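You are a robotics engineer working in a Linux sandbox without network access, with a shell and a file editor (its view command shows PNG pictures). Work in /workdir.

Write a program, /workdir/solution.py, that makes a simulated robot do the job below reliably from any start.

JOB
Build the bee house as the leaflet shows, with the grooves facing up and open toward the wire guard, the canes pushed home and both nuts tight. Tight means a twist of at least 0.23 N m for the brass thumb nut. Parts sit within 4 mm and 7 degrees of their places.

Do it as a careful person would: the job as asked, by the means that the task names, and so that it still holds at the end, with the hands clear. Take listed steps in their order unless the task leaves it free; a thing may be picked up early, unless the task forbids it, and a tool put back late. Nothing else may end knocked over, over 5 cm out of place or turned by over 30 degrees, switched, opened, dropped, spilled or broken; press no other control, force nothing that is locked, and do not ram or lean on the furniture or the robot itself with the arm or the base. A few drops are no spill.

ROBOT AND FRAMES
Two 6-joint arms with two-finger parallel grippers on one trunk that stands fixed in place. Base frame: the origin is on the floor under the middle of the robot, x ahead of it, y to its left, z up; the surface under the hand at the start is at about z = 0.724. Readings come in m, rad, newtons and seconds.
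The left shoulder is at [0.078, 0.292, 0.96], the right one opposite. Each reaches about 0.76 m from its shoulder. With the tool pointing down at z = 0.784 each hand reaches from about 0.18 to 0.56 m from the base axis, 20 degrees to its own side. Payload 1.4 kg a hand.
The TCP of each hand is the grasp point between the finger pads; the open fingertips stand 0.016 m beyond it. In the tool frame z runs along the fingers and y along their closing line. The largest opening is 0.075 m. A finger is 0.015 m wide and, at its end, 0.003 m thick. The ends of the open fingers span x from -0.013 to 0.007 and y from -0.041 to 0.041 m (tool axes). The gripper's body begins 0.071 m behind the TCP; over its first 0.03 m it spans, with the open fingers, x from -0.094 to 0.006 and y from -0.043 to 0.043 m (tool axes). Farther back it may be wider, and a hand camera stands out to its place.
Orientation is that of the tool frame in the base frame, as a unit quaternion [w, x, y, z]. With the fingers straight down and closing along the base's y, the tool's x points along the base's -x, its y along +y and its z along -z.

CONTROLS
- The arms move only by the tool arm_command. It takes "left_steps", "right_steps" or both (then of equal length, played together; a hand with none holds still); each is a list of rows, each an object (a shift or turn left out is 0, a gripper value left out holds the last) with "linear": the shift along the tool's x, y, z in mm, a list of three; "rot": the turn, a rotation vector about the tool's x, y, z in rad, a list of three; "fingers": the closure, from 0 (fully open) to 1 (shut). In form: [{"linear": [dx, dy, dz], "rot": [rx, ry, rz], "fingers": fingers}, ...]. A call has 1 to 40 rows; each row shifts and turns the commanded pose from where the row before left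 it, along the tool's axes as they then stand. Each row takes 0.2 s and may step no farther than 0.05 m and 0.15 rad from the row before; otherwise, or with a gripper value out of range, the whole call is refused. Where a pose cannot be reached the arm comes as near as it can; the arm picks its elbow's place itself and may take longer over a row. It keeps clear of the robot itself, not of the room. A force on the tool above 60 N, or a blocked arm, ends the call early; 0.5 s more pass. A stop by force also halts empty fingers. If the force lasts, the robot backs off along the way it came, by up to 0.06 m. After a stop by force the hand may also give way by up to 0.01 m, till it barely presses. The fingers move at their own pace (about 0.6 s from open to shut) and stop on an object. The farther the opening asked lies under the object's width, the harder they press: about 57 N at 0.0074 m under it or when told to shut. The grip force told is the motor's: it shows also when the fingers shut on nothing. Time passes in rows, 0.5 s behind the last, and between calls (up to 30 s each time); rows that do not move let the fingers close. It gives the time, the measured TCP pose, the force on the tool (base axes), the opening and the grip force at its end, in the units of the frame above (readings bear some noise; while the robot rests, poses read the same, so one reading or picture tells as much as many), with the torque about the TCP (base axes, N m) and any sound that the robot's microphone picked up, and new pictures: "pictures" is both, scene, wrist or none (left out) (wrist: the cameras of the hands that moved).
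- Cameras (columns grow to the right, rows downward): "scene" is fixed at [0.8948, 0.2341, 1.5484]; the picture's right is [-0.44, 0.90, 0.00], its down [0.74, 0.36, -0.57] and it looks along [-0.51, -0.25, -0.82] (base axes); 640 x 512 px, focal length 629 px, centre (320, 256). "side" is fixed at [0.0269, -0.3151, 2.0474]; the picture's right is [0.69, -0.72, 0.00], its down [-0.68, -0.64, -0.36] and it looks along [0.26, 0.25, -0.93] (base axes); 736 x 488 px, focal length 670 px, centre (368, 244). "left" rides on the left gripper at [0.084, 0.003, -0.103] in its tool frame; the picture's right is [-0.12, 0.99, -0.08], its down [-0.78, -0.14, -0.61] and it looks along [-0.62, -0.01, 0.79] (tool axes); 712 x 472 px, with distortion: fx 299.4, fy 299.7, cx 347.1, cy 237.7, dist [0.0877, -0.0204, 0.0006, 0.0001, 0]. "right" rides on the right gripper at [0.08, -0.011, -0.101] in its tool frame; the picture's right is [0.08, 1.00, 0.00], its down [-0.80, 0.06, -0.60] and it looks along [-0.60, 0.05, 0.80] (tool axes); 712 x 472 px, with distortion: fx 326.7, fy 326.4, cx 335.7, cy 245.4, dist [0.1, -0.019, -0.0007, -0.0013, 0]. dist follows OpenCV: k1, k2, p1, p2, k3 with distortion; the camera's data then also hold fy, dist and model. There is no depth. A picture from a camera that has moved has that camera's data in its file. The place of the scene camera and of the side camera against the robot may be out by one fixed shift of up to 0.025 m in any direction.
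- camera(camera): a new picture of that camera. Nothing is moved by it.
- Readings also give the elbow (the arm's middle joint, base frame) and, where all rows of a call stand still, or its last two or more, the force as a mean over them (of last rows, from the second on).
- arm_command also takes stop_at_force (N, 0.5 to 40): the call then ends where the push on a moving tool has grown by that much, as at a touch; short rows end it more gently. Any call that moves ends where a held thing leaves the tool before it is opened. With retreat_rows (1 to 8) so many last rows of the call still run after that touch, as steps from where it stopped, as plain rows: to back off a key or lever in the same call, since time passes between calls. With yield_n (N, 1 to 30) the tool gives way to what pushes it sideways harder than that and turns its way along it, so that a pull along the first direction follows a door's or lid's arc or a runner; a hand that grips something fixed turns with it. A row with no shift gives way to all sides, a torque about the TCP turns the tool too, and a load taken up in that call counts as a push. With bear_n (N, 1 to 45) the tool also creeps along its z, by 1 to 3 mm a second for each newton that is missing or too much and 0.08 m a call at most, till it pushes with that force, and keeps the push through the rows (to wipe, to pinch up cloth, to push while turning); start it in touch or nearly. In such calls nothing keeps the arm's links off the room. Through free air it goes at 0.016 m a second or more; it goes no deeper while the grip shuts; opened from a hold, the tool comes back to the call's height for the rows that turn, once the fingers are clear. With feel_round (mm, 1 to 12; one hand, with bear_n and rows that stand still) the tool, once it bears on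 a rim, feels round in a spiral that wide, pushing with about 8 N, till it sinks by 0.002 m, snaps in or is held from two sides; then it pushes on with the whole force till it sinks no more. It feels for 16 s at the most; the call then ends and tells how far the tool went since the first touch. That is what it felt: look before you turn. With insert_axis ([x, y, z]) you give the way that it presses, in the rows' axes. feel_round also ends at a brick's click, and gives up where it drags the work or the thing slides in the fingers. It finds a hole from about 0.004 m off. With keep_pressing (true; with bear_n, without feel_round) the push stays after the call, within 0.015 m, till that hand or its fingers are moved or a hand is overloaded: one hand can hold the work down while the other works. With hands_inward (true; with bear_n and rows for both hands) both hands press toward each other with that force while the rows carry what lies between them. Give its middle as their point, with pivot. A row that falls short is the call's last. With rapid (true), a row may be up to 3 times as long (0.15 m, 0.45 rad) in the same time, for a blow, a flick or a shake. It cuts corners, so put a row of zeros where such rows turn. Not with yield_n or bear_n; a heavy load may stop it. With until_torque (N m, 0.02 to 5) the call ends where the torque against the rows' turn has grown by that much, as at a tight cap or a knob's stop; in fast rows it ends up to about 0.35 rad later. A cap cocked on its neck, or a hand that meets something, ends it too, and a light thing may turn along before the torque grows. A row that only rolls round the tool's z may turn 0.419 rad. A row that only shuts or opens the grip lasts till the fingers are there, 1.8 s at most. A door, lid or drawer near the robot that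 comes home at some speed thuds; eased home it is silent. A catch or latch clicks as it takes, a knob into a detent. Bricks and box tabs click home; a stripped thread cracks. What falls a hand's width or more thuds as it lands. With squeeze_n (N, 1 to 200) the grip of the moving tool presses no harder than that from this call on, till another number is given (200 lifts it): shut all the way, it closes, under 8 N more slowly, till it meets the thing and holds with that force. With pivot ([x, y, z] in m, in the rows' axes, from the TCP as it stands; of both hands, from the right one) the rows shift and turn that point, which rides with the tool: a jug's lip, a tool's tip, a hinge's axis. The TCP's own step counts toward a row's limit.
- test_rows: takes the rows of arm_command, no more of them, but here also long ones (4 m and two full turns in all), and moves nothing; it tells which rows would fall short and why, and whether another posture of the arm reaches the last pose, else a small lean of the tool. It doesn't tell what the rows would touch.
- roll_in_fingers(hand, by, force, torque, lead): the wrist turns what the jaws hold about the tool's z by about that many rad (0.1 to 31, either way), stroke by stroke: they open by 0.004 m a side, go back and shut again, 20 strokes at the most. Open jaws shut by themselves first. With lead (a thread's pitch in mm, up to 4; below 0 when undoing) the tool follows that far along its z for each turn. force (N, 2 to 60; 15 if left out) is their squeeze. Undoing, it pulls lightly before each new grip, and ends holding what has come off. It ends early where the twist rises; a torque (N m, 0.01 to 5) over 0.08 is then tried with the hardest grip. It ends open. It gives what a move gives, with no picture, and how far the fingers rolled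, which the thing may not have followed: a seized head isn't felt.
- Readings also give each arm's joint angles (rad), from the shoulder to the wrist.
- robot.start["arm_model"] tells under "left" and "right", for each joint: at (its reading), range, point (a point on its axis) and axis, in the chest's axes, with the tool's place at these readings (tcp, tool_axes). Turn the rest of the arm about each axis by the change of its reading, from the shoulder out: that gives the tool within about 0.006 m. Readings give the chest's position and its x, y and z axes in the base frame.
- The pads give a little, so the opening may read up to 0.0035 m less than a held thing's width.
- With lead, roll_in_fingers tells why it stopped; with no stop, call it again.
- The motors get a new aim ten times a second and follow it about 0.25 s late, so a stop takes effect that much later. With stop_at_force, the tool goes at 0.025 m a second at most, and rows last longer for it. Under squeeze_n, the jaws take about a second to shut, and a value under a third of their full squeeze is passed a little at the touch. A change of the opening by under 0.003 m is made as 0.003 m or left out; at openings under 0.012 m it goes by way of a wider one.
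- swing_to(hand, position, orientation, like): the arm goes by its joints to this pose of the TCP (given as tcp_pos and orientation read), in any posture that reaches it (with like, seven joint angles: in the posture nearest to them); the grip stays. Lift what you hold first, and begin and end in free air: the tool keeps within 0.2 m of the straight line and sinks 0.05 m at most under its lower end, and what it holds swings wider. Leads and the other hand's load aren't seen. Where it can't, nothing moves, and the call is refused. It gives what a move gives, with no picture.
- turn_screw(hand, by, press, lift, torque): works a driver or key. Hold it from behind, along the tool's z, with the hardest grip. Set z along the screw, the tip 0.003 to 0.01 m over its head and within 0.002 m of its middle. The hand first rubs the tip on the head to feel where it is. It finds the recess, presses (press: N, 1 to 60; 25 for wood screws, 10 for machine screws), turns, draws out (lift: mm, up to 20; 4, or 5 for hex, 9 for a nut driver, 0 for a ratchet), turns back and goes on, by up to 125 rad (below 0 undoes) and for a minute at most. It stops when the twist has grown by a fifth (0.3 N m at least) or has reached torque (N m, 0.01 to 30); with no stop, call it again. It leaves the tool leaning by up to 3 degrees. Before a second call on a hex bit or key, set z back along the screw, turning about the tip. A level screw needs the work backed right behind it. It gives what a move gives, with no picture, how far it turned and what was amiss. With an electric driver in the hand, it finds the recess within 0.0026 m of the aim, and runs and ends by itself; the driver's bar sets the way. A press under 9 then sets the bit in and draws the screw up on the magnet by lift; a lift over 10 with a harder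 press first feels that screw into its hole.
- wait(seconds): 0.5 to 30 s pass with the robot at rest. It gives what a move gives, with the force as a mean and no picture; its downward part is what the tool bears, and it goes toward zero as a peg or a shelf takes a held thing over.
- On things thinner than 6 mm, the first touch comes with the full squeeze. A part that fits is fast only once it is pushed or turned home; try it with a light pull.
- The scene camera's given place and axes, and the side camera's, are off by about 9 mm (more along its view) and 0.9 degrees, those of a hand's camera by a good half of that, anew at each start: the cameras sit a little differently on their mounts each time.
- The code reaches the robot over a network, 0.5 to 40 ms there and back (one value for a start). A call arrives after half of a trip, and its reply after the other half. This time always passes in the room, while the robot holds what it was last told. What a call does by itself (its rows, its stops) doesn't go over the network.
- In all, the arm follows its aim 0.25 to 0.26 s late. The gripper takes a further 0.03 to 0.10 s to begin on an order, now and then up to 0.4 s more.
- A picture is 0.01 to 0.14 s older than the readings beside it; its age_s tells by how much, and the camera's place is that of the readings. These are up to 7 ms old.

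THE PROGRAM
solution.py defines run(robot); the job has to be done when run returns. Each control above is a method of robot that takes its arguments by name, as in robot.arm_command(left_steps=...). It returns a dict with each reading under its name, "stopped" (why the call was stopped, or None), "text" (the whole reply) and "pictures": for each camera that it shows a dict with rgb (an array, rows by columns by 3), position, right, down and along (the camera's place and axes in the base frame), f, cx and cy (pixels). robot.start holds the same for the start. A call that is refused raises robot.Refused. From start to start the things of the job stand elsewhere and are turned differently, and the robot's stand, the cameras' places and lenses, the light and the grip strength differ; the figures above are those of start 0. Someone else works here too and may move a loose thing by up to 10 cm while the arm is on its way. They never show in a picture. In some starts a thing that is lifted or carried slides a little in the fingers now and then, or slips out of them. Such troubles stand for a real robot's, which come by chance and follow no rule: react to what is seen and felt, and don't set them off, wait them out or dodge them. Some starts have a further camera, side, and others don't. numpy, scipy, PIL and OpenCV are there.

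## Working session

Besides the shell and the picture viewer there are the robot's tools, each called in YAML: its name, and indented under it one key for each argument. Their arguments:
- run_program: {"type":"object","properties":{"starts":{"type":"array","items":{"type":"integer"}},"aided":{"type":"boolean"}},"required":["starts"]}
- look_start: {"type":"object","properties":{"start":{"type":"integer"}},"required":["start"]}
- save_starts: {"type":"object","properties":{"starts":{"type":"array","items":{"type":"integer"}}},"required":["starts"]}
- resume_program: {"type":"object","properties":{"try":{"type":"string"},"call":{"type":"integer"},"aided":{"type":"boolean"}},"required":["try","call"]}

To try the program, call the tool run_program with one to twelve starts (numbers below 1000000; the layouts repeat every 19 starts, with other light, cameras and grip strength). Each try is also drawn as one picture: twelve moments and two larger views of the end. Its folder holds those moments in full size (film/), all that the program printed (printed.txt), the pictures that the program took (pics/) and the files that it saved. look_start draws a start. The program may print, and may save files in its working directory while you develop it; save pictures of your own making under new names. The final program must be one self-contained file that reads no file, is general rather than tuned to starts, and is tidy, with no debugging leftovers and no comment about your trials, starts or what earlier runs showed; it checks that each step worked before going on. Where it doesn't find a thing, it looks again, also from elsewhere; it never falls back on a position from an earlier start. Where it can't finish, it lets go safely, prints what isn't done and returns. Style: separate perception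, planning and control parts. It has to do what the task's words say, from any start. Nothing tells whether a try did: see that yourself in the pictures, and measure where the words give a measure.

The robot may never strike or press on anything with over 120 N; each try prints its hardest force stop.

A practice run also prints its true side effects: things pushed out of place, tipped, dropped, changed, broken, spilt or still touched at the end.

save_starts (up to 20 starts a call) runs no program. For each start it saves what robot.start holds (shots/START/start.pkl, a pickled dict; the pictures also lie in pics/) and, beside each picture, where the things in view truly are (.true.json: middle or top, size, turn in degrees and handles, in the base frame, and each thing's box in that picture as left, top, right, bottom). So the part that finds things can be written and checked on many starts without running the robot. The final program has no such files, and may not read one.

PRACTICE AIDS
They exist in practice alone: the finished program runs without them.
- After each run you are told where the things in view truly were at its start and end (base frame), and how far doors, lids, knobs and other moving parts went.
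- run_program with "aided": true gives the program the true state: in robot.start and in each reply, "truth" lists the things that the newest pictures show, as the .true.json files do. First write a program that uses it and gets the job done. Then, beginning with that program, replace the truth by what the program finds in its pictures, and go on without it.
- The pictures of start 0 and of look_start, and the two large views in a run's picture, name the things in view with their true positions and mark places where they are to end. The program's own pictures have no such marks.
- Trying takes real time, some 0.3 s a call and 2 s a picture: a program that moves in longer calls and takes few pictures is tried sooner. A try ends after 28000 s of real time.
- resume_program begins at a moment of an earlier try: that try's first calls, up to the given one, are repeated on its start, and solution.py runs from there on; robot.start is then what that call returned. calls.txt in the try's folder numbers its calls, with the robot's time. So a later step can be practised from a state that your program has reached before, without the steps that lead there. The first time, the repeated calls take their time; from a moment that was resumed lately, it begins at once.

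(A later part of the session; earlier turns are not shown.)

```bash
cd /workdir; cat src/40_room.py
```

```text
# =============================================================================
# Perception: the things on the table
# =============================================================================

KIT = {FLOOR: 1, LOADED_RACK: 1, STAND: 1, ROOF: 1, PALE_TRAY: 3, BLOCK: 2, DARK_TRAY: 3, CANE: 4, NUT: 2}
PROOF = {PALE_TRAY: 0.6, DARK_TRAY: 0.55, BLOCK: 0.5, CANE: 0.55, STAND: 0.6}
LOOK_ALIKE = {PALE_TRAY: DARK_TRAY, DARK_TRAY: PALE_TRAY}
# How far a thing may be from where it is thought to be (mm and degrees, in its own frame).
IN_HAND, ON_TABLE = (2.5, 1.2, 2, 0.7, 3, 1), (1.5, 1.5, 0.4, 0.2, 0.2, 1)
IN_SLOT, IN_SEAT = (0.7, 0.4, 0.5, 1.5, 0.4, 0.4), (0.5, 0.5, 0.5, 0.7, 0.7, 0.7)
CAMERA_DRIFT = (3, 3, 3, 0.5, 0.5, 0.5)


def view_worth(part, view, hiders):
    """How much of a part a view shows, and how closely."""
    edges = visible_edges(part, view, hiders)
    return np.sum(edges["length"] * edges["weight"] * (200 / norm(edges["point"] - view.eye)) ** 1.5)


def brightness(part, view):
    """How bright a part's middle line is against the whole picture."""
    line = transform(part.pose, np.outer(np.linspace(-0.9, 0.9, 21), X * part.shape.bounds[1, 0]))
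    return np.median(sample(view.colours, view.project(line))[:, 0]) / np.median(view.colours[view.clear > 0, 0])


def bore_evidence(block, view, hiders):
    """How strongly a view tells that a block's bores are in its front end rather than in its back."""
    evidence = 0.0
    for end in (-1, 1):
        grid = [(51 * end, y + dy, BORE_Z + dz) for y in (-BORE_Y, 0, BORE_Y) for dy in (-2, 0, 2) for dz in (0, 2, 4)]
        points = transform(block.pose, grid)
        sight = view.eye - points[13]
        size = 12 * view.focal * end * dot(sight, block.pose[:3, 0]) / dot(sight, sight)
        if size > 4 and view.shows(points, hiders).all():
            left, middle, right = sample(view.colours, view.project(points))[:, 0].reshape(3, -1).mean(1) + 5
            evidence -= end * min(size - 3, 9) * np.clip((0.8 - max(left, right) / middle) / 0.12, -1, 1)
    return evidence


def mesh_evidence(wall, views, hiders):
    """How much fine detail the views show on a wall's faces."""
    details = [np.zeros(1)]
    for view in views:
        side = np.sign(transform(inverse(wall.pose), view.eye)[1])
        points = transform(wall.pose, [(x, 4 * side, z) for x in range(-56, 57, 4) for z in range(30, 77, 3)])
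        shown = view.shows(points, hiders) & (np.abs(unit(view.eye - points) @ wall.pose[:3, 1]) > 0.2)
        details.append(norm(sample(edge_field(view.colours), view.project(points))[shown, :2]))
    return np.concatenate(details).mean()


class Room:
    """The table's height, the parts on it and the obstacles round them."""

    LOW, HIGH = np.array([120.0, -680.0]), np.array([840.0, 560.0])

    def __init__(self, views):
        self.table, self.parts, self.sightings = 720.0, [], {}
        calibration = Calibration(views)
        for shape in (FLOOR, LOADED_RACK, STAND, ROOF, PALE_TRAY, BLOCK, DARK_TRAY):
            self.detect(shape, views, KIT[shape])
            self.table = np.median([part.pose[2, 3] for part in self.parts] or [self.table])
        lying = [part for part in self.parts if part.shape is not STAND]
        if len(lying) >= 3:
            calibration.level([(part.pose[:3, 3], self.sightings[part]) for part in lying])
            self.table = calibration.table
        for part in self.parts:
            x, y, _, yaw = coordinates(part.pose)[:4]
            part.pose = pose(x, y, self.table, yaw)
            Fit([part], self.sightings[part], self.parts, {part: (3, 3, 1, 0.2, 0.2, 2)}, (3, 2, 1, 0.5))
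        for shape in (CANE, NUT):
            self.detect(shape, views, KIT[shape])
        for block in self.all(BLOCK):
            self.orient(block, views)
        for rack in self.all(LOADED_RACK):
            self.unload(rack, views)
        if self.all(CANE):
            middle = np.mean([cane.middle for cane in self.all(CANE)], 0)
            self.parts.append(Part(CANE_RACK, pose(*middle[:2], self.table, coordinates(self.all(CANE)[0].pose)[3])))
        self.clutter = self.columns(calibration.points[np.bincount(calibration.point_of, calibration.misfit < 1) >= 3])

    def all(self, shape):
        return [part for part in self.parts if part.shape is shape]

    def loose(self, shape):
        return [part for part in self.all(shape) if part.parent not in self.all(FLOOR)]

    def hiders(self, part):
        return face_planes(solids_of(self.parts, part))

    def orient(self, block, views):
        """Turns a block's model round if the views so far show its bores at the other end."""
        block.direction_proof += sum(bore_evidence(block, view, self.hiders(block)) for view in views)
        if block.direction_proof < 0:
            block.local, block.direction_proof = block.local @ BLOCK.half_turn, -block.direction_proof

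    def unload(self, rack, views):
        """Splits the loaded rack into the rack and its five walls."""
        rack.shape = WALL_RACK
        walls = [Part(shape, rack.pose @ shift(0, y, RACK_BOTTOM))
                 for y, shape in zip(RACK_SLOTS, itertools.cycle((SHORT_WALL, LONG_WALL)))]
        self.parts += walls
        for wall in walls:
            wall.attach(rack)
        trace("mesh", np.array([mesh_evidence(wall, views, self.hiders(wall)) for wall in walls[1::2]]))
        max(walls[1::2], key=lambda wall: mesh_evidence(wall, views, self.hiders(wall))).shape = GUARD

    def columns(self, points):
        """Solids under the points that stand above the table and belong to no known part."""
        above = (points[:, 2] > self.table + 25) & (points[:, 2] < self.table + 400) & (points[:, 0] > 200)
        points = points[above & ~np.any([part.covers(points, 12) for part in self.parts], 0) & (points[:, 0] < 900)]
        points = points[(norm(points[:, None] - points) < 60).sum(1) >= 3]
        cells = np.round(points[:, :2] / [30, 120])
        groups = [points[(cells == cell).all(1)] for cell in np.unique(cells, axis=0)]
        return np.reshape([corners((*group.min(0)[:2] - (3, 30), self.table), group.max(0) + (40, 30, 10))
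                           for group in groups], (-1, 8, 3))

    def detect(self, shape, views, count, low=LOW, high=HIGH):
        """Searches the views for so many more parts of a shape; they join the room."""
        height = self.table + (CANE_HEIGHT - 2 if shape is CANE else 0)
        known = [part for part in self.parts if part.shape is not CANE_RACK]
        hiders, qualities, tries = face_planes(solids_of(known)), {}, 0
        for x, y, yaw, _ in EdgeMap(views, height + shape.level, low, high).search(shape):
            sure = [part for part, quality in qualities.items() if quality > 0.68]
            if len(sure) == count or tries > 2 * count + 3:
                break
            guess = Part(shape, pose(x, y, height, yaw))
            if not guess.overlaps(known + sure):
                best = sorted(views, key=lambda view: -view_worth(guess, view, hiders))[:5]
                quality, part = self.identify(guess, best)
                tries += 1
                if shape is CANE:
                    quality *= min(1.0, brightness(part, best[0]) / 1.15) ** 2
                if part.shape is shape and quality > PROOF.get(shape, 0.42):
                    qualities[part], self.sightings[part] = quality, best
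        found = []
        for part in sorted(qualities, key=qualities.get, reverse=True):
            if len(found) < count and not part.overlaps(found):
                found.append(part)
        self.parts += found
        trace("detect", shape.name, len(found), np.array(sorted(qualities.values())[::-1]))
        return found

    def identify(self, guess, views):
        """The best fit near a guess, also turned round or of the shape that looks alike, with its quality."""
        shapes = [guess.shape] + ([LOOK_ALIKE[guess.shape]] if guess.shape in LOOK_ALIKE else [])
        turns = [np.eye(4)] + [guess.shape.half_turn] * (guess.shape in (FLOOR, ROOF, PALE_TRAY, DARK_TRAY))
        parts = [Part(shape, guess.pose @ turn) for shape in shapes for turn in turns]
        fits = [Fit([part], views, self.parts, {part: (5, 5, 4, 0.6, 0.6, 3)}, (5, 3, 2, 1, 0.5)) for part in parts]
        return max(((fit.quality(part), part) for fit, part in zip(fits, parts)), key=lambda pair: pair[0])

    def looseness(self, part):
        if part.parent in self.parts:
            return IN_SLOT if part.shape in WALLS else IN_SEAT
        return IN_HAND if part.parent else ON_TABLE

    def observe(self, views, doubts):
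        """Brings fresh views and the parts in them into agreement; some parts may be farther off, by their doubts."""
        held = [part for part in self.parts if part.parent in views]
        resting = [part for part in self.parts if self.looseness(part) is not IN_HAND and part.shape is not CANE_RACK]
        shown = []
        for view in views:
            worth = {part: view_worth(part, view, self.hiders(part)) for part in resting}
            best = [part for part in sorted(worth, key=worth.get, reverse=True)[:7] if worth[part] > 25]
            if best:
                seek(view, best, [view], self.parts, (3.5, 3.5, 3.5, 0, 0, 0))
            shown += best
        doubts = dict.fromkeys(held, IN_HAND) | doubts
        for part, spreads in doubts.items():
            seek(part, [part] + [child for child in shown if child.parent is part], views, self.parts, spreads)
        parts = list(dict.fromkeys([*doubts, *shown]))
        parents = [part.parent for part in parts if part.parent in self.parts]
        spreads = {part: np.maximum(self.looseness(part), np.divide(doubts.get(part, 0), 2)) for part in parts + parents}
        fit = Fit(parts, views, self.parts, spreads | dict.fromkeys(views, CAMERA_DRIFT), (2.5, 1.5, 1, 0.5, 0.5))
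        for block in self.loose(BLOCK):
            if block in parts and fit.quality(block) > 0.6:
                self.orient(block, views)
        return fit
```

```bash
cd /workdir; cat src/50_planning.py
```

```text
# =============================================================================
# Planning: the leaflet's steps, grasps and free paths
# =============================================================================

OPEN = 75.0


class Setback(Exception):
    """A step did not work out; it may be tried again."""


@dataclass(eq=False)
class Goal:
    """A part's seat in the floor's frame and the way out of it.

    Along that way lie the gates, where the part has to find a hole or a rod, the distance from
    which it is clear of the house, and the slack within which it may be let go.
    """

    shape: Shape
    seat: np.ndarray
    way_out: np.ndarray
    gates: tuple
    clear: float
    slack: float

    def at(self, distance):
        return shift(*np.multiply.outer(self.way_out, distance)) @ self.seat


def leaflet_steps():
    """The steps of the leaflet; the goals within one step may be reached in any order."""
    def layer(shape, y, level):
        height = DECK + 16 * level
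        return Goal(shape, pose(0, y, height), Z, (ROD_TOP - height, DOWEL_TOP - height), ROD_TOP - height + 16, 18)

    def cane(y):
        return Goal(CANE, pose(BORE_DEPTH - 100, y, STACK_TOP - BORE_Z), -X, (BORE_DEPTH,), BORE_DEPTH + 16, 45)

    def wall(shape, x, y, yaw):
        return Goal(shape, pose(x, y, DECK - SLOT_DEPTH, yaw), Z, (SLOT_DEPTH,), 104, 10)

    def on_rods(shape, x, y, height, slack):
        return Goal(shape, pose(x, y, height), Z, (ROD_TOP - height,), ROD_TOP - height + 16, slack)

    return [*([layer(PALE_TRAY, ROD_Y, level), layer(DARK_TRAY, -ROD_Y, level)] for level in range(3)),
            [layer(BLOCK, y, 3) for y in (ROD_Y, -ROD_Y)],
            [cane(y + offset) for y in (-ROD_Y, ROD_Y) for offset in (-BORE_Y, BORE_Y)],
            [wall(SHORT_WALL, 0, y, 0) for y in (0, SIDE_SLOT, -SIDE_SLOT)],
            [wall(LONG_WALL, BACK_SLOT, 0, 90), wall(GUARD, FRONT_SLOT, 0, 90)],
            [on_rods(ROOF, 0, 0, STACK_TOP, 4)],
            [on_rods(NUT, ROD_X, y, STACK_TOP + 12, 0) for y in (ROD_Y, -ROD_Y)]]


class Grasps:
    """Tool poses in a part's frame, each with a cost; the part's width there, and how wide to open for it."""

    def __init__(self, width, opening, places, yaws=(0, 180), tilts=(-30, -15, 0, 10, 20, 30, 40, 50)):
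        self.width, self.opening = width, opening
        rows = [(*place, yaw, tilt) for place in places for yaw in yaws for tilt in tilts]
        x, y, lowest, cost, yaw, self.tilts = np.array(rows, float).T
        turn = pose(yaw=yaw, tilt=self.tilts) @ DOWN
        pad = rotate(turn, [0, 0, 9])
        tip = rotate(turn, [[-8, 0, 16], [5.5, 0, 16]])[..., 2].min(-1)
        self.tools = shift(x - pad[:, 0], y - pad[:, 1], lowest - tip) @ turn
        self.costs = cost + (np.abs(self.tilts - 10) / 35) ** 3


def places_along(xs, lowest, unbalance):
    return [(x, 0, lowest, (x / unbalance) ** 2) for x in sorted({side * x for x in xs for side in (-1, 1)})]


GRASPS = {
    PALE_TRAY: Grasps(45, 58, places_along((0, 18, 36), 3.5, 25)),
    DARK_TRAY: Grasps(45, 58, places_along((0, 18, 36), 3.5, 25)),
    BLOCK: Grasps(45, 58, places_along((0, 18, 36), 6, 25)),
    CANE: Grasps(12, 26, [(x, 0, -6.5, 0) for x in (-37, 37)]),
    SHORT_WALL: Grasps(8, 22, places_along((0, 18, 36), 73, 22)),
    LONG_WALL: Grasps(8, 22, places_along((0, 20, 40), 73, 22)),
    GUARD: Grasps(8, 22, places_along((0, 20, 40), 73, 22)),
    ROOF: Grasps(17.2, 36, [(x - 5, 0, 14.5, (x / 18) ** 2) for x in (-30, -15, 0, 15, 30)]),
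    NUT: Grasps(23.6, 40, [(0, 0, 11, 0)], yaws=range(0, 360, 30)),
    FLOOR: Grasps(45, 53, [(x, y, z, z / 12 - 5) for x in (-36, 36) for y in (-ROD_Y, ROD_Y) for z in (60, 76)]),
}


def alike_turns(shape):
    """The turns about its z that leave a shape as it was."""
    return pose(yaw=np.arange(0, 360, 360 / shape.symmetry if shape.symmetry else 30))


def placed(frames, solids):
    return transform(frames, solids.reshape(-1, 3)).reshape(frames.shape[:-2] + solids.shape)


def gaps(moving, fixed, most=16.0):
    """For each set of moving solids its least distance from the fixed ones, by separating axes."""
    result = np.full(len(moving), most)
    fixed_low, fixed_high = fixed.min(1) - most, fixed.max(1) + most
    normals, sides = face_planes(fixed)[..., :3], fixed[:, [1, 2, 4]] - fixed[:, :1]
    for start in range(0, len(moving), 300):
        some = moving[start:start + 300]
        near = ((some.min(2)[:, :, None] < fixed_high) & (some.max(2)[:, :, None] > fixed_low)).all(-1)
        number, solid, other = np.nonzero(near)
        own = some[number, solid]
        ridges = own[:, [1, 3, 5, 7, 2, 4]] - own[:, [0, 2, 4, 6, 0, 0]]
        crossed = np.cross(ridges[:, :, None], sides[other, None]).reshape(-1, 18, 3)
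        axes = np.concatenate([face_planes(own)[..., :3], normals[other], unit(crossed + 1e-4 * Z)], 1)
        mine, theirs = own @ axes.mT, fixed[other] @ axes.mT
        apart = np.maximum(mine.min(1) - theirs.max(1), theirs.min(1) - mine.max(1)).max(1)
        np.minimum.at(result, start + number, apart)
    return result


def arm_solids(arm, joints, tools, width, load=NO_SOLIDS):
    """The solids of an arm from its elbow on, with a load that is given in the tool frame."""
    links = arm.links(joints)
    return np.concatenate([placed(tools, np.concatenate([gripper_solids(width), WRIST_SOLIDS, load]))]
                          + [placed(links[link], solid[None]) for link, solid in LINK_SOLIDS.items()], -3)


def risks(arm, tools, width, obstacles, load=NO_SOLIDS):
    """For each tool pose a cost that rises near joint limits and obstacles, and is infinite beyond them."""
    flat = tools.reshape(-1, 4, 4)
    result = np.full(len(flat), np.inf)
    near = np.flatnonzero(arm.margin(arm.nominal_joints(flat)) > -0.1)
    joints = arm.joints(flat[near])
    margin = arm.margin(joints)
    near, joints, margin = near[margin > 0], joints[margin > 0], margin[margin > 0]
    gap = gaps(arm_solids(arm, joints, flat[near], width, load), obstacles)
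    result[near] = np.where(gap > 0.5, 6 * np.exp(-margin / 0.1) + 12 * np.exp(-np.abs(gap) / 2.2), np.inf)
    return result.reshape(tools.shape[:-2])


class Planner:
    """Chooses hands, grasps, resting places, viewpoints and paths from what is known of the room."""

    REGRASP = 7.0
    WORK_PLACE = np.array([365.0, 10.0, 0.0])

    def __init__(self, room, hands):
        self.room, self.hands = room, hands
        self.chance = np.random.default_rng(0)
        self.ground = ConvexHull(solids_of(room.parts, *room.all(STAND)).reshape(-1, 3)[:, :2]).equations
        self.homes = {hand: self.home(hand) for hand in hands}

    def home(self, hand):
        """A pose at which a hand is clear of the room and out of the other hand's way."""
        x, y, z, tilt = np.array(list(itertools.product((170, 230, 290), (200, 270, 340), (990, 1060), (-30, -15, 0)))).T
        tools = pose(x, -hand.arm.sign * y, z, tilt=tilt) @ DOWN
        gap = gaps(arm_solids(hand.arm, hand.arm.joints(tools), tools, OPEN), self.obstacles(), 40.0)
        return tools[np.argmin(risks(hand.arm, tools, OPEN, self.obstacles()) + (x - y) / 60 - gap / 5)]

    def obstacles(self, *left_out):
        table = corners((100, -900, 600), (1200, 900, self.room.table - 5))
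        return np.concatenate([solids_of(self.room.parts, *left_out), self.room.clutter, [table, CHEST_SOLID]])

    def inland(self, points):
        """How far points lie within the ground on which the parts were found, which is surely table."""
        return -(points[..., :2] @ self.ground[:, :2].T + self.ground[:, 2]).max(-1)

    def taking(self, hand, part, frames, tools):
        """The risk of each grasp for the part lying at each of these poses."""
        grips = frames[..., None, :, :] @ tools
        opening, obstacles = GRASPS[part.shape].opening, self.obstacles(part)
        result = risks(hand.arm, grips, opening, obstacles)
        free = np.isfinite(result)
        result[free] = np.maximum(result[free], risks(hand.arm, shift(z=40) @ grips[free], opening, obstacles))
        return result

    def fitting(self, hand, part, goal, tools):
        """The risk of each grasp for fitting the part, for each of its alike turns."""
        floor, = self.room.all(FLOOR)
        distances = np.array([goal.clear, (goal.clear + goal.slack) / 2, goal.slack, goal.slack / 2, 0])
        frames = floor.pose @ goal.at(distances)[:, None] @ alike_turns(goal.shape)
        risk = risks(hand.arm, frames[:, :, None] @ tools, GRASPS[goal.shape].width + 7, self.obstacles(part))
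        result = risk[:3].max(0) + np.minimum(risk[3:], 3).mean(0) * 0.4
        return np.where((goal.shape is NUT) & (tools[:, 2, 2] > -0.992), np.inf, result)

    def free_spots(self, part, count=90):
        """Some poses at which a part can rest on the table, well apart from the others."""
        x, y, yaw = self.chance.uniform((200, -420, 0), (560, 420, 360), (4000, 3)).T
        frames = pose(x, y, self.room.table - part.shape.bounds[0, 2], yaw)
        solids = placed(frames, part.shape.solids[:1])
        free = (self.inland(solids).min((1, 2)) > -12) & (self.inland(frames[:, :3, 3]) > 20)
        free[free] = gaps(solids[free], self.obstacles(part)[:-2]) > 11
        order = np.argsort(np.abs(y[free]) * self.chance.random(free.sum()) ** 2)
        return frames[free][order[:count]]

    def stopovers(self, part, goal):
        """Resting places for a change of grasp, the cost of each grasp there, and the cost from there to the goal."""
        grasps, spots = GRASPS[part.shape], self.free_spots(part)
        there = np.stack([self.taking(hand, part, spots, grasps.tools) for hand in self.hands], 1)
        final = np.array([self.fitting(hand, part, goal, grasps.tools).min(0) for hand in self.hands])
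        onward = (there + final + grasps.costs).min((1, 2)) + self.REGRASP
        by_another = (there + onward[:, None, None]).min(0, initial=np.inf)
        return spots, there, np.minimum(onward, (there + by_another + grasps.costs).min((1, 2)) + self.REGRASP)

    def choose(self, goals):
        """The cheapest next move toward one of the goals: (cost, goal, part, hand, grasp)."""
        options = []
        for goal in goals:
            grasps = GRASPS[goal.shape]
            for part in self.room.loose(goal.shape):
                first = np.array([self.taking(hand, part, part.pose, grasps.tools) for hand in self.hands])
                final = np.array([self.fitting(hand, part, goal, grasps.tools).min(0) for hand in self.hands])
                options.append([first + grasps.costs + final, first + grasps.costs, goal, part])
        for option in sorted(options, key=lambda option: option[1].min()):
            direct, first, goal, part = option
            if min(other[0].min() for other in options) > first.min() + self.REGRASP + 3:
                _, there, onward = self.stopovers(part, goal)
                option[0] = np.minimum(direct, first + (there + onward[:, None, None]).min(0, initial=np.inf))
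        costs, _, goal, part = min(options, key=lambda option: option[0].min())
        side, number = np.unravel_index(costs.argmin(), costs.shape)
        return costs.min(), goal, part, self.hands[side], GRASPS[part.shape].tools[number]

    def stopover(self, hand, goal):
        """Where a hand should put its part down for a new grasp; None if it can go straight to the goal."""
        part, grasp = hand.held, inverse(hand.held.local)[None]
        direct = self.fitting(hand, part, goal, grasp).min()
        if direct < self.REGRASP:
            return None
        spots, _, onward = self.stopovers(part, goal)
        costs = self.taking(hand, part, spots, grasp)[:, 0] + np.minimum(onward, 100)
        if costs.min(initial=np.inf) < direct:
            return spots[costs.argmin()]
        if direct == np.inf:
            raise Setback(f"the {part.shape.name} can neither be fitted nor put down")
        return None

    def release_distance(self, hand, goal):
        """How near to its seat a hand can bring its part and still open."""
        floor, = self.room.all(FLOOR)
        distances = np.arange(goal.slack + 1.0)
        tools = floor.pose @ goal.at(distances) @ inverse(hand.held.local)
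        solids = arm_solids(hand.arm, hand.arm.joints(tools), tools, GRASPS[goal.shape].width + 7)
        return distances[gaps(solids, self.obstacles(hand.held)) > 2].min(initial=goal.slack)

    def floor_path(self):
        """Poses along which the floor can slide past the other things to near the work place."""
        floor, = self.room.all(FLOOR)
        start = coordinates(floor.pose)[[0, 1, 3]]
        ends = self.WORK_PLACE + self.chance.normal(size=(500, 3)) * (25, 25, 4) * self.chance.random((500, 1)) * 2
        vias = start + self.chance.uniform((-220, -70, -25), (0, 70, 25), (500, 3)) * self.chance.random((500, 1)) ** 0.3
        turned = np.where(self.chance.random((500, 1)) < 0.5, vias, np.c_[vias[:, :2], ends[:, 2]])
        legs = [np.linspace(a, b, 12, axis=1) for a, b in itertools.pairwise([start + 0 * vias, vias, turned, ends])]
        ways = np.concatenate(legs, 1)
        frames = pose(ways[..., 0], ways[..., 1], floor.pose[2, 3], ways[..., 2])
        others = self.obstacles(*(part for part in self.room.parts if floor in (part, part.parent)))[:-2]
        outline = corners(FLOOR.bounds[0], (*FLOOR.bounds[1, :2], DECK))[None]
        gap = gaps(placed(frames.reshape(-1, 4, 4), outline), others).reshape(ways.shape[:2])
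        costs = (np.exp(-gap / 4).mean(1) * 10 + np.maximum(55 - self.inland(ways).min(1), 0) / 3
                 + norm((ends - self.WORK_PLACE) / (30, 40, 8)) ** 2 + norm(np.diff(ways, axis=1)).sum(1) / 80)
        best = frames[costs.argmin()]
        trace("floor path", costs.min(), ways[costs.argmin(), [0, 11, 23, 35]], gap[costs.argmin()].min())
        return best

    def stroke(self, frames):
        """The hand and the grasp that can take the floor farthest along some poses, and how many of them."""
        floor, = self.room.all(FLOOR)
        grasps = GRASPS[FLOOR]
        risk = np.array([risks(hand.arm, floor.pose @ grasps.tools, grasps.opening, self.obstacles())
                         for hand in self.hands])
        others = self.obstacles(*(part for part in self.room.parts if floor in (part, part.parent)))
        along = np.array([risks(hand.arm, frames[:, None] @ grasps.tools, grasps.opening, others) for hand in self.hands])
        costs = np.maximum.accumulate(along, 1) + (risk + grasps.costs)[:, None] - 0.6 * np.arange(len(frames))[:, None]
        side, last, number = np.unravel_index(costs.argmin(), costs.shape)
        if not np.isfinite(costs.min()):
            raise Setback("the house is out of reach")
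        return self.hands[side], grasps.tools[number], last + 1

    def route(self, hand, tool, width):
        """Joint angles along a free way to a tool pose: up, across and down; None if there is none."""
        arm, other = hand.arm, self.other(hand)
        obstacles = np.concatenate([self.obstacles(hand.held), other.solids])
        width, load = max(width, hand.width), hand.load

        def room_along(joints):
            if not (arm.margin(joints) > -0.06).all():
                return -np.inf
            return gaps(arm_solids(arm, joints, arm.tool(joints), width, load), obstacles)

        def exits(end):
            inward = unit((arm.base + (240, 60 * arm.sign, 0) - end[:3, 3]) * [1, 1, 0])
            for rise, back in itertools.product((0, 35, 70, 115, 170), (0, 50, 120)):
                lifted = shift(z=min(rise, 35)) @ end
                way = np.concatenate([straight(end, lifted), straight(lifted, shift(*back * inward + rise * Z) @ end, 20)])
                joints = arm.joints(way)
                gap = np.atleast_1d(room_along(joints))
                if gap[-1] > 10 and gap.min() >= min(gap[0] - 1.5, 8):
                    yield joints

        def length(joints):
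            return np.abs(np.diff(joints, axis=0) * [2, 2, 2, 1, 1, 0.7]).max(1).sum()

        ways = []
        for first, last in itertools.product(exits(arm.tool(hand.joints)), exits(tool)):
            between = np.linspace(first[-1], last[-1], int(length(np.array([first[-1], last[-1]])) / 0.07) + 2)
            ways.append((between, np.concatenate([first, between, last[::-1]])))
        for between, way in sorted(ways, key=lambda pair: length(pair[1])):
            gap = np.atleast_1d(room_along(between))
            if gap.min() >= min(15, gap[0] - 0.5, gap[-1] - 0.5) > 0:
                return way
        return None

    def other(self, hand):
        return self.hands[1 - self.hands.index(hand)]

    def viewpoints(self, hand, point, parts):
        """Tool poses from which a hand's camera sees these parts round a point well, the best first."""
        other, camera = self.other(hand), hand.arm.mount()
        yaw, tilt, reach = np.array(list(itertools.product(range(-140, 141, 20), (-30, -15, 0, 15, 30, 45),
                                                           (170, 230, 300, 400))), float).T
        turn = pose(yaw=yaw, tilt=tilt) @ DOWN
        tools = shift(*point) @ turn @ shift(*-transform(camera, np.outer(reach, unit(Z - 0.3 * Y))).T)
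        obstacles = np.concatenate([self.obstacles(hand.held), other.solids])
        joints = hand.arm.joints(tools)
        free = (hand.arm.margin(joints) > 0.12) & (tools[:, 2, 3] > self.room.table + 70)
        free[free] = gaps(arm_solids(hand.arm, joints[free], tools[free], OPEN, hand.load), obstacles, 30.0) >= 30
        view = copy.copy(hand.view)
        view.other_arm = face_planes(other.solids)
        hiders = [face_planes(solids_of(self.room.parts, part)) for part in parts]

        def worth(tool):
            view.pose = tool @ camera
            return np.prod([view_worth(part, view, planes) + 1 for part, planes in zip(parts, hiders)])

        return sorted(tools[free], key=worth, reverse=True)
```

```bash
cd /workdir; cat src/60_hand.py src/70_job.py; cat dev/rec.py dev/e5.py dev/e6.py; cat mk tr ov py
```

```text
# =============================================================================
# Control: the hands
# =============================================================================

class Hand:
    """One arm with its gripper: turns paths of the true tool pose into rows, and keeps the readings."""

    FRICTION = np.array([0.003, 0.007, 0.002, 0.0005, 0.0035, 0.002])

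    def __init__(self, robot, side):
        self.robot, self.side = robot, side
        self.arm = Kinematics(side)
        self.held, self.drift = None, np.eye(4)
        self.lead, self.droop = np.zeros(6), np.zeros(6)
        self.read(robot.start)
        self.aim = self.reading
        self.arm.bracket = inverse(self.reading) @ camera_pose(robot.start["pictures"][side])
        self.view = View(robot.start["pictures"][side], self.arm, self.joints, self.width)

    def read(self, reply):
        side = self.side
        turn = Rotation.from_quat(reply[side + "_orientation"], scalar_first=True)
        self.reading = rigid(turn.as_matrix(), 1000 * np.array(reply[side + "_tcp_pos"]))
        self.joints = self.arm.nominal_joints(self.reading)
        self.width = 1000 * reply[side + "_width"]
        self.force = np.array(reply[side + "_force"])
        self.picture = (reply.get("pictures") or {}).get(side)
        self.stopped = reply.get("stopped")
        if self.stopped:
            self.aim = self.reading

    @property
    def pose(self):
        return self.drift @ self.arm.tool(self.joints)

    @property
    def load(self):
        return placed(self.held.local, self.held.shape.solids) if self.held else NO_SOLIDS

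    @property
    def solids(self):
        return arm_solids(self.arm, self.joints, self.pose, self.width)

    def joints_for(self, tools):
        return self.arm.joints(inverse(self.drift) @ tools)

    def rows(self, joints, speed):
        """Rows that ease along a path of joint angles, leading each joint by what its friction holds back."""
        if not np.isfinite(joints).all():
            raise Setback(f"the {self.side} hand cannot reach so far")
        tools = self.arm.nominal_tool(joints)
        steps = untwist(inverse(tools[:-1]) @ tools[1:])
        distance = np.r_[0, np.cumsum(np.maximum(norm(steps[:, :3]), 330 * norm(steps[:, 3:])) + 1e-6)]
        clock = np.linspace(0, 1, int(7.5 * distance[-1] / speed) + 3)
        eased = distance[-1] * clock ** 2 * (3 - 2 * clock)
        path = np.column_stack([np.interp(eased, distance, angles) for angles in joints.T])
        rows = []
        for before, after in itertools.pairwise(path):
            self.lead = np.clip(self.lead + 4 * (after - before), -self.FRICTION, self.FRICTION)
            target = self.arm.nominal_tool(after + self.lead + self.droop)
            step = untwist(inverse(self.aim) @ target)
            count = int(max(norm(step[:3]) / 49, norm(step[3:]) / 0.148)) + 1
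            for aim in self.aim @ twist(np.outer(np.arange(1, count + 1) / count, step)):
                step = untwist(inverse(self.aim) @ aim)
                rows.append({"linear": step[:3].tolist(), "rot": step[3:].tolist()})
                self.aim = twist(untwist(aim))
        return rows

    def command(self, rows, picture=False, **options):
        for start in range(0, len(rows), 40):
            last = start + 40 >= len(rows)
            self.read(self.robot.arm_command(**{self.side + "_steps": rows[start:start + 40]},
                                             pictures="wrist" if picture and last else "none", **options))
            if self.stopped:
                raise Setback(f"the {self.side} hand was {self.stopped}")

    def play(self, joints, speed, width=None, **options):
        rows = self.rows(joints, speed) + [{"linear": [0, 0, 0]}]
        if width is not None:
            rows[0]["fingers"] = 1 - width / OPEN
        self.command(rows, **options)
        if np.abs(joints[-1] - self.joints).max() < 0.013:
            self.droop += 0.15 * (joints[-1] - self.joints)

    def glide(self, *tools, speed=80, start=None, **options):
        """Moves the tool along straight lines through these poses."""
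        start = self.pose if start is None else start
        way = np.concatenate([straight(*pair) for pair in itertools.pairwise([start, *tools])])
        self.play(self.joints_for(way), speed, **options)

    def set_width(self, width, **options):
        self.command([{"fingers": float(np.clip(1 - width / OPEN, 0, 1))}], **options)


# =============================================================================
# Control: the job
# =============================================================================

SURVEY = {
    "left": [(290, 130, 930, 0, -15), (400, 150, 930, -10, 5), (290, 330, 930, 0, -20), (300, 250, 930, 55, 5),
             (440, 340, 930, 0, 0), (400, 330, 920, -60, 15), (300, 360, 930, -10, 20), (500, 300, 930, 0, 15)],
    "right": [(250, -240, 950, -50, 10), (250, -245, 930, 0, -12), (380, -170, 930, -10, 0), (330, -170, 920, 60, 10),
              (290, -70, 930, 0, -15), (400, -70, 930, 10, 10), (350, -100, 920, -45, 20), (300, -170, 930, 0, 20)],
}


def survey(robot, hands):
    """Views of the whole table from both hands."""
    views = [hand.view for hand in hands]
    for places in zip(*(SURVEY[hand.side] for hand in hands)):
        rows = [hand.rows(hand.joints_for(straight(hand.pose, pose(*place) @ DOWN)), 230)
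                for hand, place in zip(hands, places)]
        count = max(map(len, rows)) + 1
        reply = robot.arm_command(pictures="wrist", **{
            hand.side + "_steps": some + [{"linear": [0, 0, 0]}] * (count - len(some)) for hand, some in zip(hands, rows)})
        for hand in hands:
            hand.read(reply)
            views.append(View(hand.picture, hand.arm, hand.joints, hand.width))
    return views


class Builder:
    """Carries out the steps with both hands, looking before and after each."""

    def __init__(self, robot):
        self.robot = robot
        self.hands = [Hand(robot, side) for side in ("left", "right")]
        self.room = Room(survey(robot, self.hands))
        self.planner = Planner(self.room, self.hands)
        self.floor, = self.room.all(FLOOR)

    def look(self, hands, doubts):
        """Corrects the hands, their loads and the parts in view by a picture from each hand."""
        for hand in hands:
            picture = hand.picture or self.robot.camera(camera=hand.side)["pictures"][hand.side]
            hand.view = View(picture, hand.arm, hand.joints, hand.width, self.planner.other(hand).solids)
            hand.view.pose, hand.picture = hand.pose @ hand.arm.mount(), None
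            if hand.held:
                hand.held.attach(hand.view)
        fit = self.room.observe([hand.view for hand in hands], doubts)
        for hand in hands:
            hand.drift = twist(untwist(hand.view.pose @ inverse(hand.arm.tool(hand.joints) @ hand.arm.mount())))
            if hand.held:
                hand.held.attach(hand)
        trace_look(self, hands, doubts, fit)
        return fit

    def travel(self, hand, tool, width=None, picture=False):
        """Takes a hand to a pose by a free way; the other hand makes room if it has to."""
        other = self.planner.other(hand)
        way = self.planner.route(hand, tool, width or hand.width)
        near = gaps(arm_solids(hand.arm, hand.arm.joints(tool), tool, OPEN, hand.load)[None], other.solids, 30.0)[0] < 30
        if (way is None or near) and tool is not self.planner.homes[hand]:
            self.park(other)
            way = self.planner.route(hand, tool, width or hand.width)
        if way is None:
            raise Setback(f"no free way for the {hand.side} hand")
        hand.drift = np.eye(4)
        hand.play(way, 220, width, picture=picture)

    def park(self, hand):
        if norm((hand.pose - self.planner.homes[hand])[:3, 3]) > 20:
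            self.travel(hand, self.planner.homes[hand])

    def watch(self, hand, point, parts):
        """Brings a hand's camera to where it sees these parts; tells whether there is such a place."""
        for tool in self.planner.viewpoints(hand, point, parts)[:3]:
            if norm((tool - hand.pose)[:3, 3]) < 30 and np.trace(tool[:3, :3].T @ hand.pose[:3, :3]) > 2.95:
                return True
            if self.planner.route(hand, tool, hand.width) is not None:
                self.travel(hand, tool, None if hand.held else OPEN, picture=True)
                return True
        return False

    def confirm(self, hand, part):
        """Looks at a resting part; if it is not where it was, it is searched for nearby."""
        doubt = (1, 0.5, 0, 3, 0, 0.5) if part.parent else (3, 3, 0, 0, 0, 2)
        if self.look([hand], {part: doubt}).quality(part) > 0.5:
            return
        whole = part.parent or part
        family = [other for other in self.room.parts if whole in (other, other.parent)]
        self.room.parts = [other for other in self.room.parts if other not in family]
        views = [hand.view]
        for tool in [None] + self.planner.viewpoints(hand, whole.middle, [whole])[:9:3]:
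            if tool is not None:
                self.travel(hand, shift(z=50) @ tool, OPEN, picture=True)
                self.look([hand], {})
                views.append(hand.view)
            for found in self.room.detect(whole.shape, views, 1, whole.middle[:2] - 130, whole.middle[:2] + 130):
                whole.pose, whole.direction_proof = found.pose, 0.0
                self.room.parts[-1:] = family
                raise Setback(f"the {whole.shape.name} has been moved")
        raise Setback(f"the {whole.shape.name} is gone")

    def grip(self, hand, part, grasp):
        """Looks at a part from just above and shuts the fingers on it."""
        grasps, before = GRASPS[part.shape], part.pose
        self.travel(hand, shift(z=42) @ part.pose @ grasp, grasps.opening, picture=True)
        self.confirm(hand, part)
        if dot(before[:3, 0], part.pose[:3, 0]) < 0:
            raise Setback(f"the {part.shape.name} lies the other way round")
        tool = part.pose @ grasp
        hand.glide(shift(z=30) @ tool, tool)
        trace("   at grip", (inverse(tool) @ hand.pose)[:3, 3])
        hand.set_width(0)
        trace("   width", hand.width)
        if abs(hand.width - grasps.width + 1) > 3.5:
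            raise Setback(f"the grasp of the {part.shape.name} failed")

    def pick(self, hand, part, grasp):
        self.grip(hand, part, grasp)
        hand.held = part
        part.attach(hand)
        before = part.local = shift(y=-part.local[1, 3]) @ part.local
        hand.glide(shift(z=100 if part.shape in WALLS else 35) @ hand.pose, speed=120)

    def let_go(self, hand, parent, width, *way):
        hand.set_width(width)
        hand.held.attach(parent)
        hand.held = None
        hand.glide(*way, speed=140, picture=True)

    def put_down(self, hand, spot):
        part = hand.held
        self.travel(hand, shift(z=35) @ spot @ inverse(part.local), picture=True)
        self.look([hand], {})
        tool = spot @ inverse(part.local)
        hand.glide(shift(z=25) @ tool, shift(z=-1.5) @ tool)
        self.let_go(hand, None, GRASPS[part.shape].opening, shift(z=42) @ tool)
        part.pose = spot
        self.confirm(hand, part)

    def offset(self, part, goal):
        """How far a part is out of its seat along the way, and its miss across it (floor's axes)."""
        miss = (inverse(self.floor.pose) @ part.pose - goal.seat)[:3, 3]
        return miss @ goal.way_out, miss - (miss @ goal.way_out) * goal.way_out

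    def tool_at(self, hand, goal, distance, aside=0 * Z):
        return self.floor.pose @ shift(*aside) @ goal.at(distance) @ inverse(hand.held.local)

    def pass_gate(self, hand, goal, gate, eyes):
        """Moves the held part through a gate; where it is held up, it circles a little, looks and starts anew."""
        across = np.roll(goal.way_out, 1), np.roll(goal.way_out, 2)

        def ring(radius, angle):
            return radius * (np.cos(angle) * across[0] + np.sin(angle) * across[1])

        correction = np.zeros(3)
        for attempt in range(12):
            wanted = ring(0.45 * attempt ** 0.6, 2.4 * attempt) if attempt > 1 else 0 * Z
            aside = wanted + correction
            inside = self.tool_at(hand, goal, gate - 6, aside)
            hand.glide(self.tool_at(hand, goal, gate + 8, aside), inside, speed=60)
            trace("   stab", attempt, self.offset(hand.held, goal)[0] - gate, self.offset(hand.held, goal)[1], hand.force)
            if self.offset(hand.held, goal)[0] > gate - 3.5:
                circles = [self.tool_at(hand, goal, gate - 6, aside + ring(min(1.5 + angle / 4, 4), angle))
                           for angle in np.arange(0, 13, 0.8)]
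                hand.glide(*circles, inside, speed=25, start=inside)
                trace("   wiggle", self.offset(hand.held, goal)[0] - gate, self.offset(hand.held, goal)[1], hand.force)
            if self.offset(hand.held, goal)[0] <= gate - 3.5:
                return
            self.look(eyes, {self.floor: ON_TABLE})
            distance, miss = self.offset(hand.held, goal)
            trace("   seen", distance - gate, coordinates(inverse(self.floor.pose @ goal.at(gate)) @ hand.held.pose))
            if distance < gate - 2.5:
                return
            correction = np.clip(correction + 0.6 * (wanted - miss), -3, 3)
            hand.glide(shift(*rotate(self.floor.pose, 6 * goal.way_out)) @ hand.pose)
        raise Setback(f"the {goal.shape.name} does not go in")

    def fit(self, hand, goal):
        """Brings the held part into its seat and lets go of it."""
        part, other = hand.held, self.planner.other(hand)
        risk = self.planner.fitting(hand, part, goal, inverse(part.local)[None])
        part.local = part.local @ inverse(alike_turns(part.shape)[risk.argmin()])
        self.travel(hand, self.tool_at(hand, goal, goal.clear), picture=True)
        eyes = [hand]
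        if part.shape in (CANE, *WALLS) and self.watch(other, transform(part.pose, 30 * X * (part.shape is CANE)), [part, self.floor]):
            eyes.append(other)
        self.look(eyes, {self.floor: (3, 3, 0, 0, 0, 2)})
        trace("   hover", coordinates(inverse(self.floor.pose @ goal.at(goal.clear)) @ part.pose), "grasp", coordinates(inverse(part.local) @ DOWN))
        if goal.clear > goal.gates[0] + 30:
            hand.glide(self.tool_at(hand, goal, goal.clear - 6), self.tool_at(hand, goal, goal.gates[0] + 12), picture=True)
            self.look(eyes, {self.floor: ON_TABLE})
        for gate in goal.gates:
            self.pass_gate(hand, goal, gate, eyes)
        distance = self.planner.release_distance(hand, goal)
        hand.glide(self.tool_at(hand, goal, distance - 0.5))
        trace("   release", distance, *self.offset(part, goal), hand.force)
        away = shift(z=ROD_TOP + 35 - transform(inverse(self.floor.pose), hand.pose[:3, 3])[2]) @ hand.pose
        self.let_go(hand, self.floor, GRASPS[part.shape].width + 7, away)
        if part.shape is not CANE:
            part.local = goal.seat
        fit = self.look(eyes, {part: np.r_[1 + 5 * np.abs(goal.way_out), 1, 1, 1]})
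        trace("   placed", fit.quality(part), coordinates(inverse(goal.seat) @ part.local))

    def bring_floor_near(self):
        """Slides the house to where both hands can reach all of it."""
        for _ in range(6):
            if (np.abs(coordinates(self.floor.pose)[[0, 1, 3]] - self.planner.WORK_PLACE) < (25, 35, 10)).all():
                return
            frames = self.planner.floor_path()
            if norm((frames[-1] - frames[0])[:3, 3]) < 15 and dot(frames[-1, :, 0], frames[0, :, 0]) > 0.99:
                return
            hand, grasp, count = self.planner.stroke(frames)
            trace("stroke", hand.side, coordinates(grasp @ DOWN), count)
            self.park(self.planner.other(hand))
            self.grip(hand, self.floor, grasp)
            self.floor.attach(hand)
            try:
                hand.glide(*frames[1:count] @ inverse(self.floor.local), speed=70)
                trace("   dragged", hand.force, coordinates(self.floor.pose))
                hand.set_width(GRASPS[FLOOR].opening)
            finally:
                x, y, _, yaw = coordinates(self.floor.pose)[:4]
                self.floor.local, self.floor.parent = pose(x, y, frames[0, 2, 3], yaw), None
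            hand.glide(shift(z=75) @ hand.pose, picture=True)
            self.look([hand], {self.floor: (8, 8, 0, 0, 0, 5)})
            trace("   floor", coordinates(self.floor.pose))

    def advance(self, goals):
        """Makes one move toward these goals; a goal that is reached is taken off the list."""
        cost, goal, part, hand, grasp = self.planner.choose(goals)
        trace("PLAN", part.shape.name, hand.side, cost, coordinates(part.pose)[[0, 1, 3]], coordinates(grasp @ DOWN)[[0, 3, 4]])
        if cost == np.inf:
            raise Setback(f"the {part.shape.name} is out of reach")
        if part.shape is BLOCK and part.direction_proof < 6:
            self.watch(hand, part.middle, [Part(BLOCK_ENDS, part.pose)])
            self.confirm(hand, part)
            return
        self.pick(hand, part, grasp)
        spot = self.planner.stopover(hand, goal)
        if spot is None:
            self.fit(hand, goal)
            goals.remove(goal)
        else:
            self.put_down(hand, spot)

import pickle as _pk, time as _tm, os as _os, traceback as _tb
np.set_printoptions(precision=2,suppress=True,linewidth=200)
_LOG=[]
def _fmt(a):
    if isinstance(a,np.ndarray): return '['+' '.join(f'{v:.1f}' if abs(v)>=1 else f'{v:.2f}' for v in a.ravel())+']'
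    if isinstance(a,(float,np.floating)): return f'{a:.2f}'
    return str(a)
def trace(*a):
    with open('trace.txt','a') as f: f.write(f'{max(len(_LOG)-1,0)} '+' '.join(map(_fmt,a))+'\n')
def trace_look(b,hands,focus,fit):
    held=[h.held for h in hands if h.held]
    trace('    look',*[x for h in hands for x in (h.side[0],(h.pose-h.arm.tool(h.joints))[:3,3])],*[f"{'*' if p in focus or p in held else ''}{p.shape.name[:2]+p.shape.name[-2:]}:{fit.quality(p):.2f}/{fit.seen[p]:.0f}" for p in fit.parts[:5]])
    for h in hands:
        v=h.view;im=cv2.resize(v.rgb[...,::-1],None,fx=2,fy=2,interpolation=cv2.INTER_CUBIC)
        for p in fit.parts:
            e=visible_edges(p,v,face_planes(solids_of(b.room.parts,p)))
            if not len(e): continue
            px,off,tr,sh=match_edges(e,v,1.5)
            for u,o,t in zip(v.project(e['point'])*2+.5,off,tr): cv2.circle(im,tuple(int(round(a*8)) for a in u),9,(255,0,0) if abs(o)<1 and t>.4 else (0,0,255),-1,cv2.LINE_AA,3)
        cv2.imwrite(f'o{len(_LOG)-1:04d}_{h.side[0]}.jpg',im[::-1,::-1],[cv2.IMWRITE_JPEG_QUALITY,85])
class Rec:
    def __init__(s,robot):
        s._r=robot;s.start=robot.start;s.Refused=robot.Refused;s.log=_LOG;s.log.append(('start',{},s.strip(robot.start)));s.spent=0
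    def strip(s,r):
        if not isinstance(r,dict): return r
        r=dict(r);P={}
        for k,v in (r.get('pictures') or {}).items():
            P[k]={a:b for a,b in v.items() if a!='rgb'};P[k]['file']=f'k{len(s.log):04d}_{k}.jpg'
            cv2.imwrite(P[k]['file'],np.asarray(v['rgb'],np.uint8)[...,::-1],[cv2.IMWRITE_JPEG_QUALITY,96,cv2.IMWRITE_JPEG_SAMPLING_FACTOR,cv2.IMWRITE_JPEG_SAMPLING_FACTOR_444])
        r['pictures']=P
        return r
    def __getattr__(s,name):
        f=getattr(s._r,name)
        def call(**kw):
            t=_tm.time();r=f(**kw);s.spent+=_tm.time()-t;s.log.append((name,kw,s.strip(r)));return r
        return call
    def dump(s): _pk.dump(s.log,open('rec.pkl','wb'))
class _P(_pk.Pickler):
    def persistent_id(s,o):
        if isinstance(o,Shape): return ('shape',o.name)
        if isinstance(o,Rec): return ('robot','')
        if isinstance(o,type) and globals().get(o.__name__) is o and o.__module__==Shape.__module__: return ('class',o.__name__)
        if isinstance(o,np.ndarray) and o.size>100000: return ('zeros',o.shape)
def save(b,name=None):
    with open(f'state{len(_LOG)-1}.pkl','wb') as f: _P(f).dump(b)
def load(path,robot):
    shapes={v.name:v for v in list(globals().values()) if isinstance(v,Shape)}
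    class U(_pk.Unpickler):
        def persistent_load(s,k): return shapes[k[1]] if k[0]=='shape' else robot if k[0]=='robot' else np.broadcast_to(np.uint8(0),k[1]) if k[0]=='zeros' else globals()[k[1]]
    return U(open(path,'rb')).load()
def run(robot):
    robot=Rec(robot);t0=_tm.time()
    try: main(robot)
    except Exception: trace(_tb.format_exc(-2));print('CRASH')
    finally: robot.dump();print('real',round(_tm.time()-t0),'in calls',round(robot.spent),'calls',len(_LOG))
def main(robot):
    b=Builder(robot);b.steps=leaflet_steps()
    for goals in b.steps[:4]:
        for k in range(9):
            if not goals: break
            save(b)
            try: b.advance(goals)
            except Setback as e:
                trace('SETBACK',e)
                if 'moved' not in str(e) and 'other way' not in str(e): return
    save(b);b.bring_floor_near();save(b)
def main(robot):
    b=load('/workdir/runs/020_start1/state138.pkl',robot)
    b.bring_floor_near();save(b)
    b.advance(b.steps[4]);save(b)
#!/bin/bash
cd /workdir; if [ -z "$1" ]; then cat src/*.py > solution.py; else cat src/*.py dev/rec.py dev/$1.py > solution.py; fi; python3 -m py_compile solution.py && wc -l solution.py
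#!/bin/bash
cd /workdir; d=$(ls -d runs/${1}* | tail -1); cat $d/trace.txt
#!/bin/bash
# ov RUN scale name...   (o0013_l, k0013_left ...)
cd /workdir; rm -f tmp/a.png; python3 - "$@" <<'P'
import sys,glob,cv2,numpy as np,tools
d=sorted(glob.glob(f'runs/{sys.argv[1]}*'))[-1];ims=[]
for n in sys.argv[3:]:
    n,*crop=n.split(':');im=cv2.imread(f'{d}/{n}.jpg')
    if n[0]=='k': im=cv2.resize(im[::-1,::-1] if 'scene' not in n else im,None,fx=2,fy=2,interpolation=cv2.INTER_CUBIC)
    if crop: x0,y0,x1,y1=map(int,crop);im=im[y0:y1,x0:x1]
    ims.append(im)
sc=float(sys.argv[2]);tools.montage(ims,min(len(ims),max(1,int(1900/(ims[0].shape[1]*sc)))),'tmp/a.png',sc)
P
#!/bin/bash
cd /workdir; PYTHONPATH=/workdir:/workdir/tmp:$PYTHONPATH exec python3 "$@"
```

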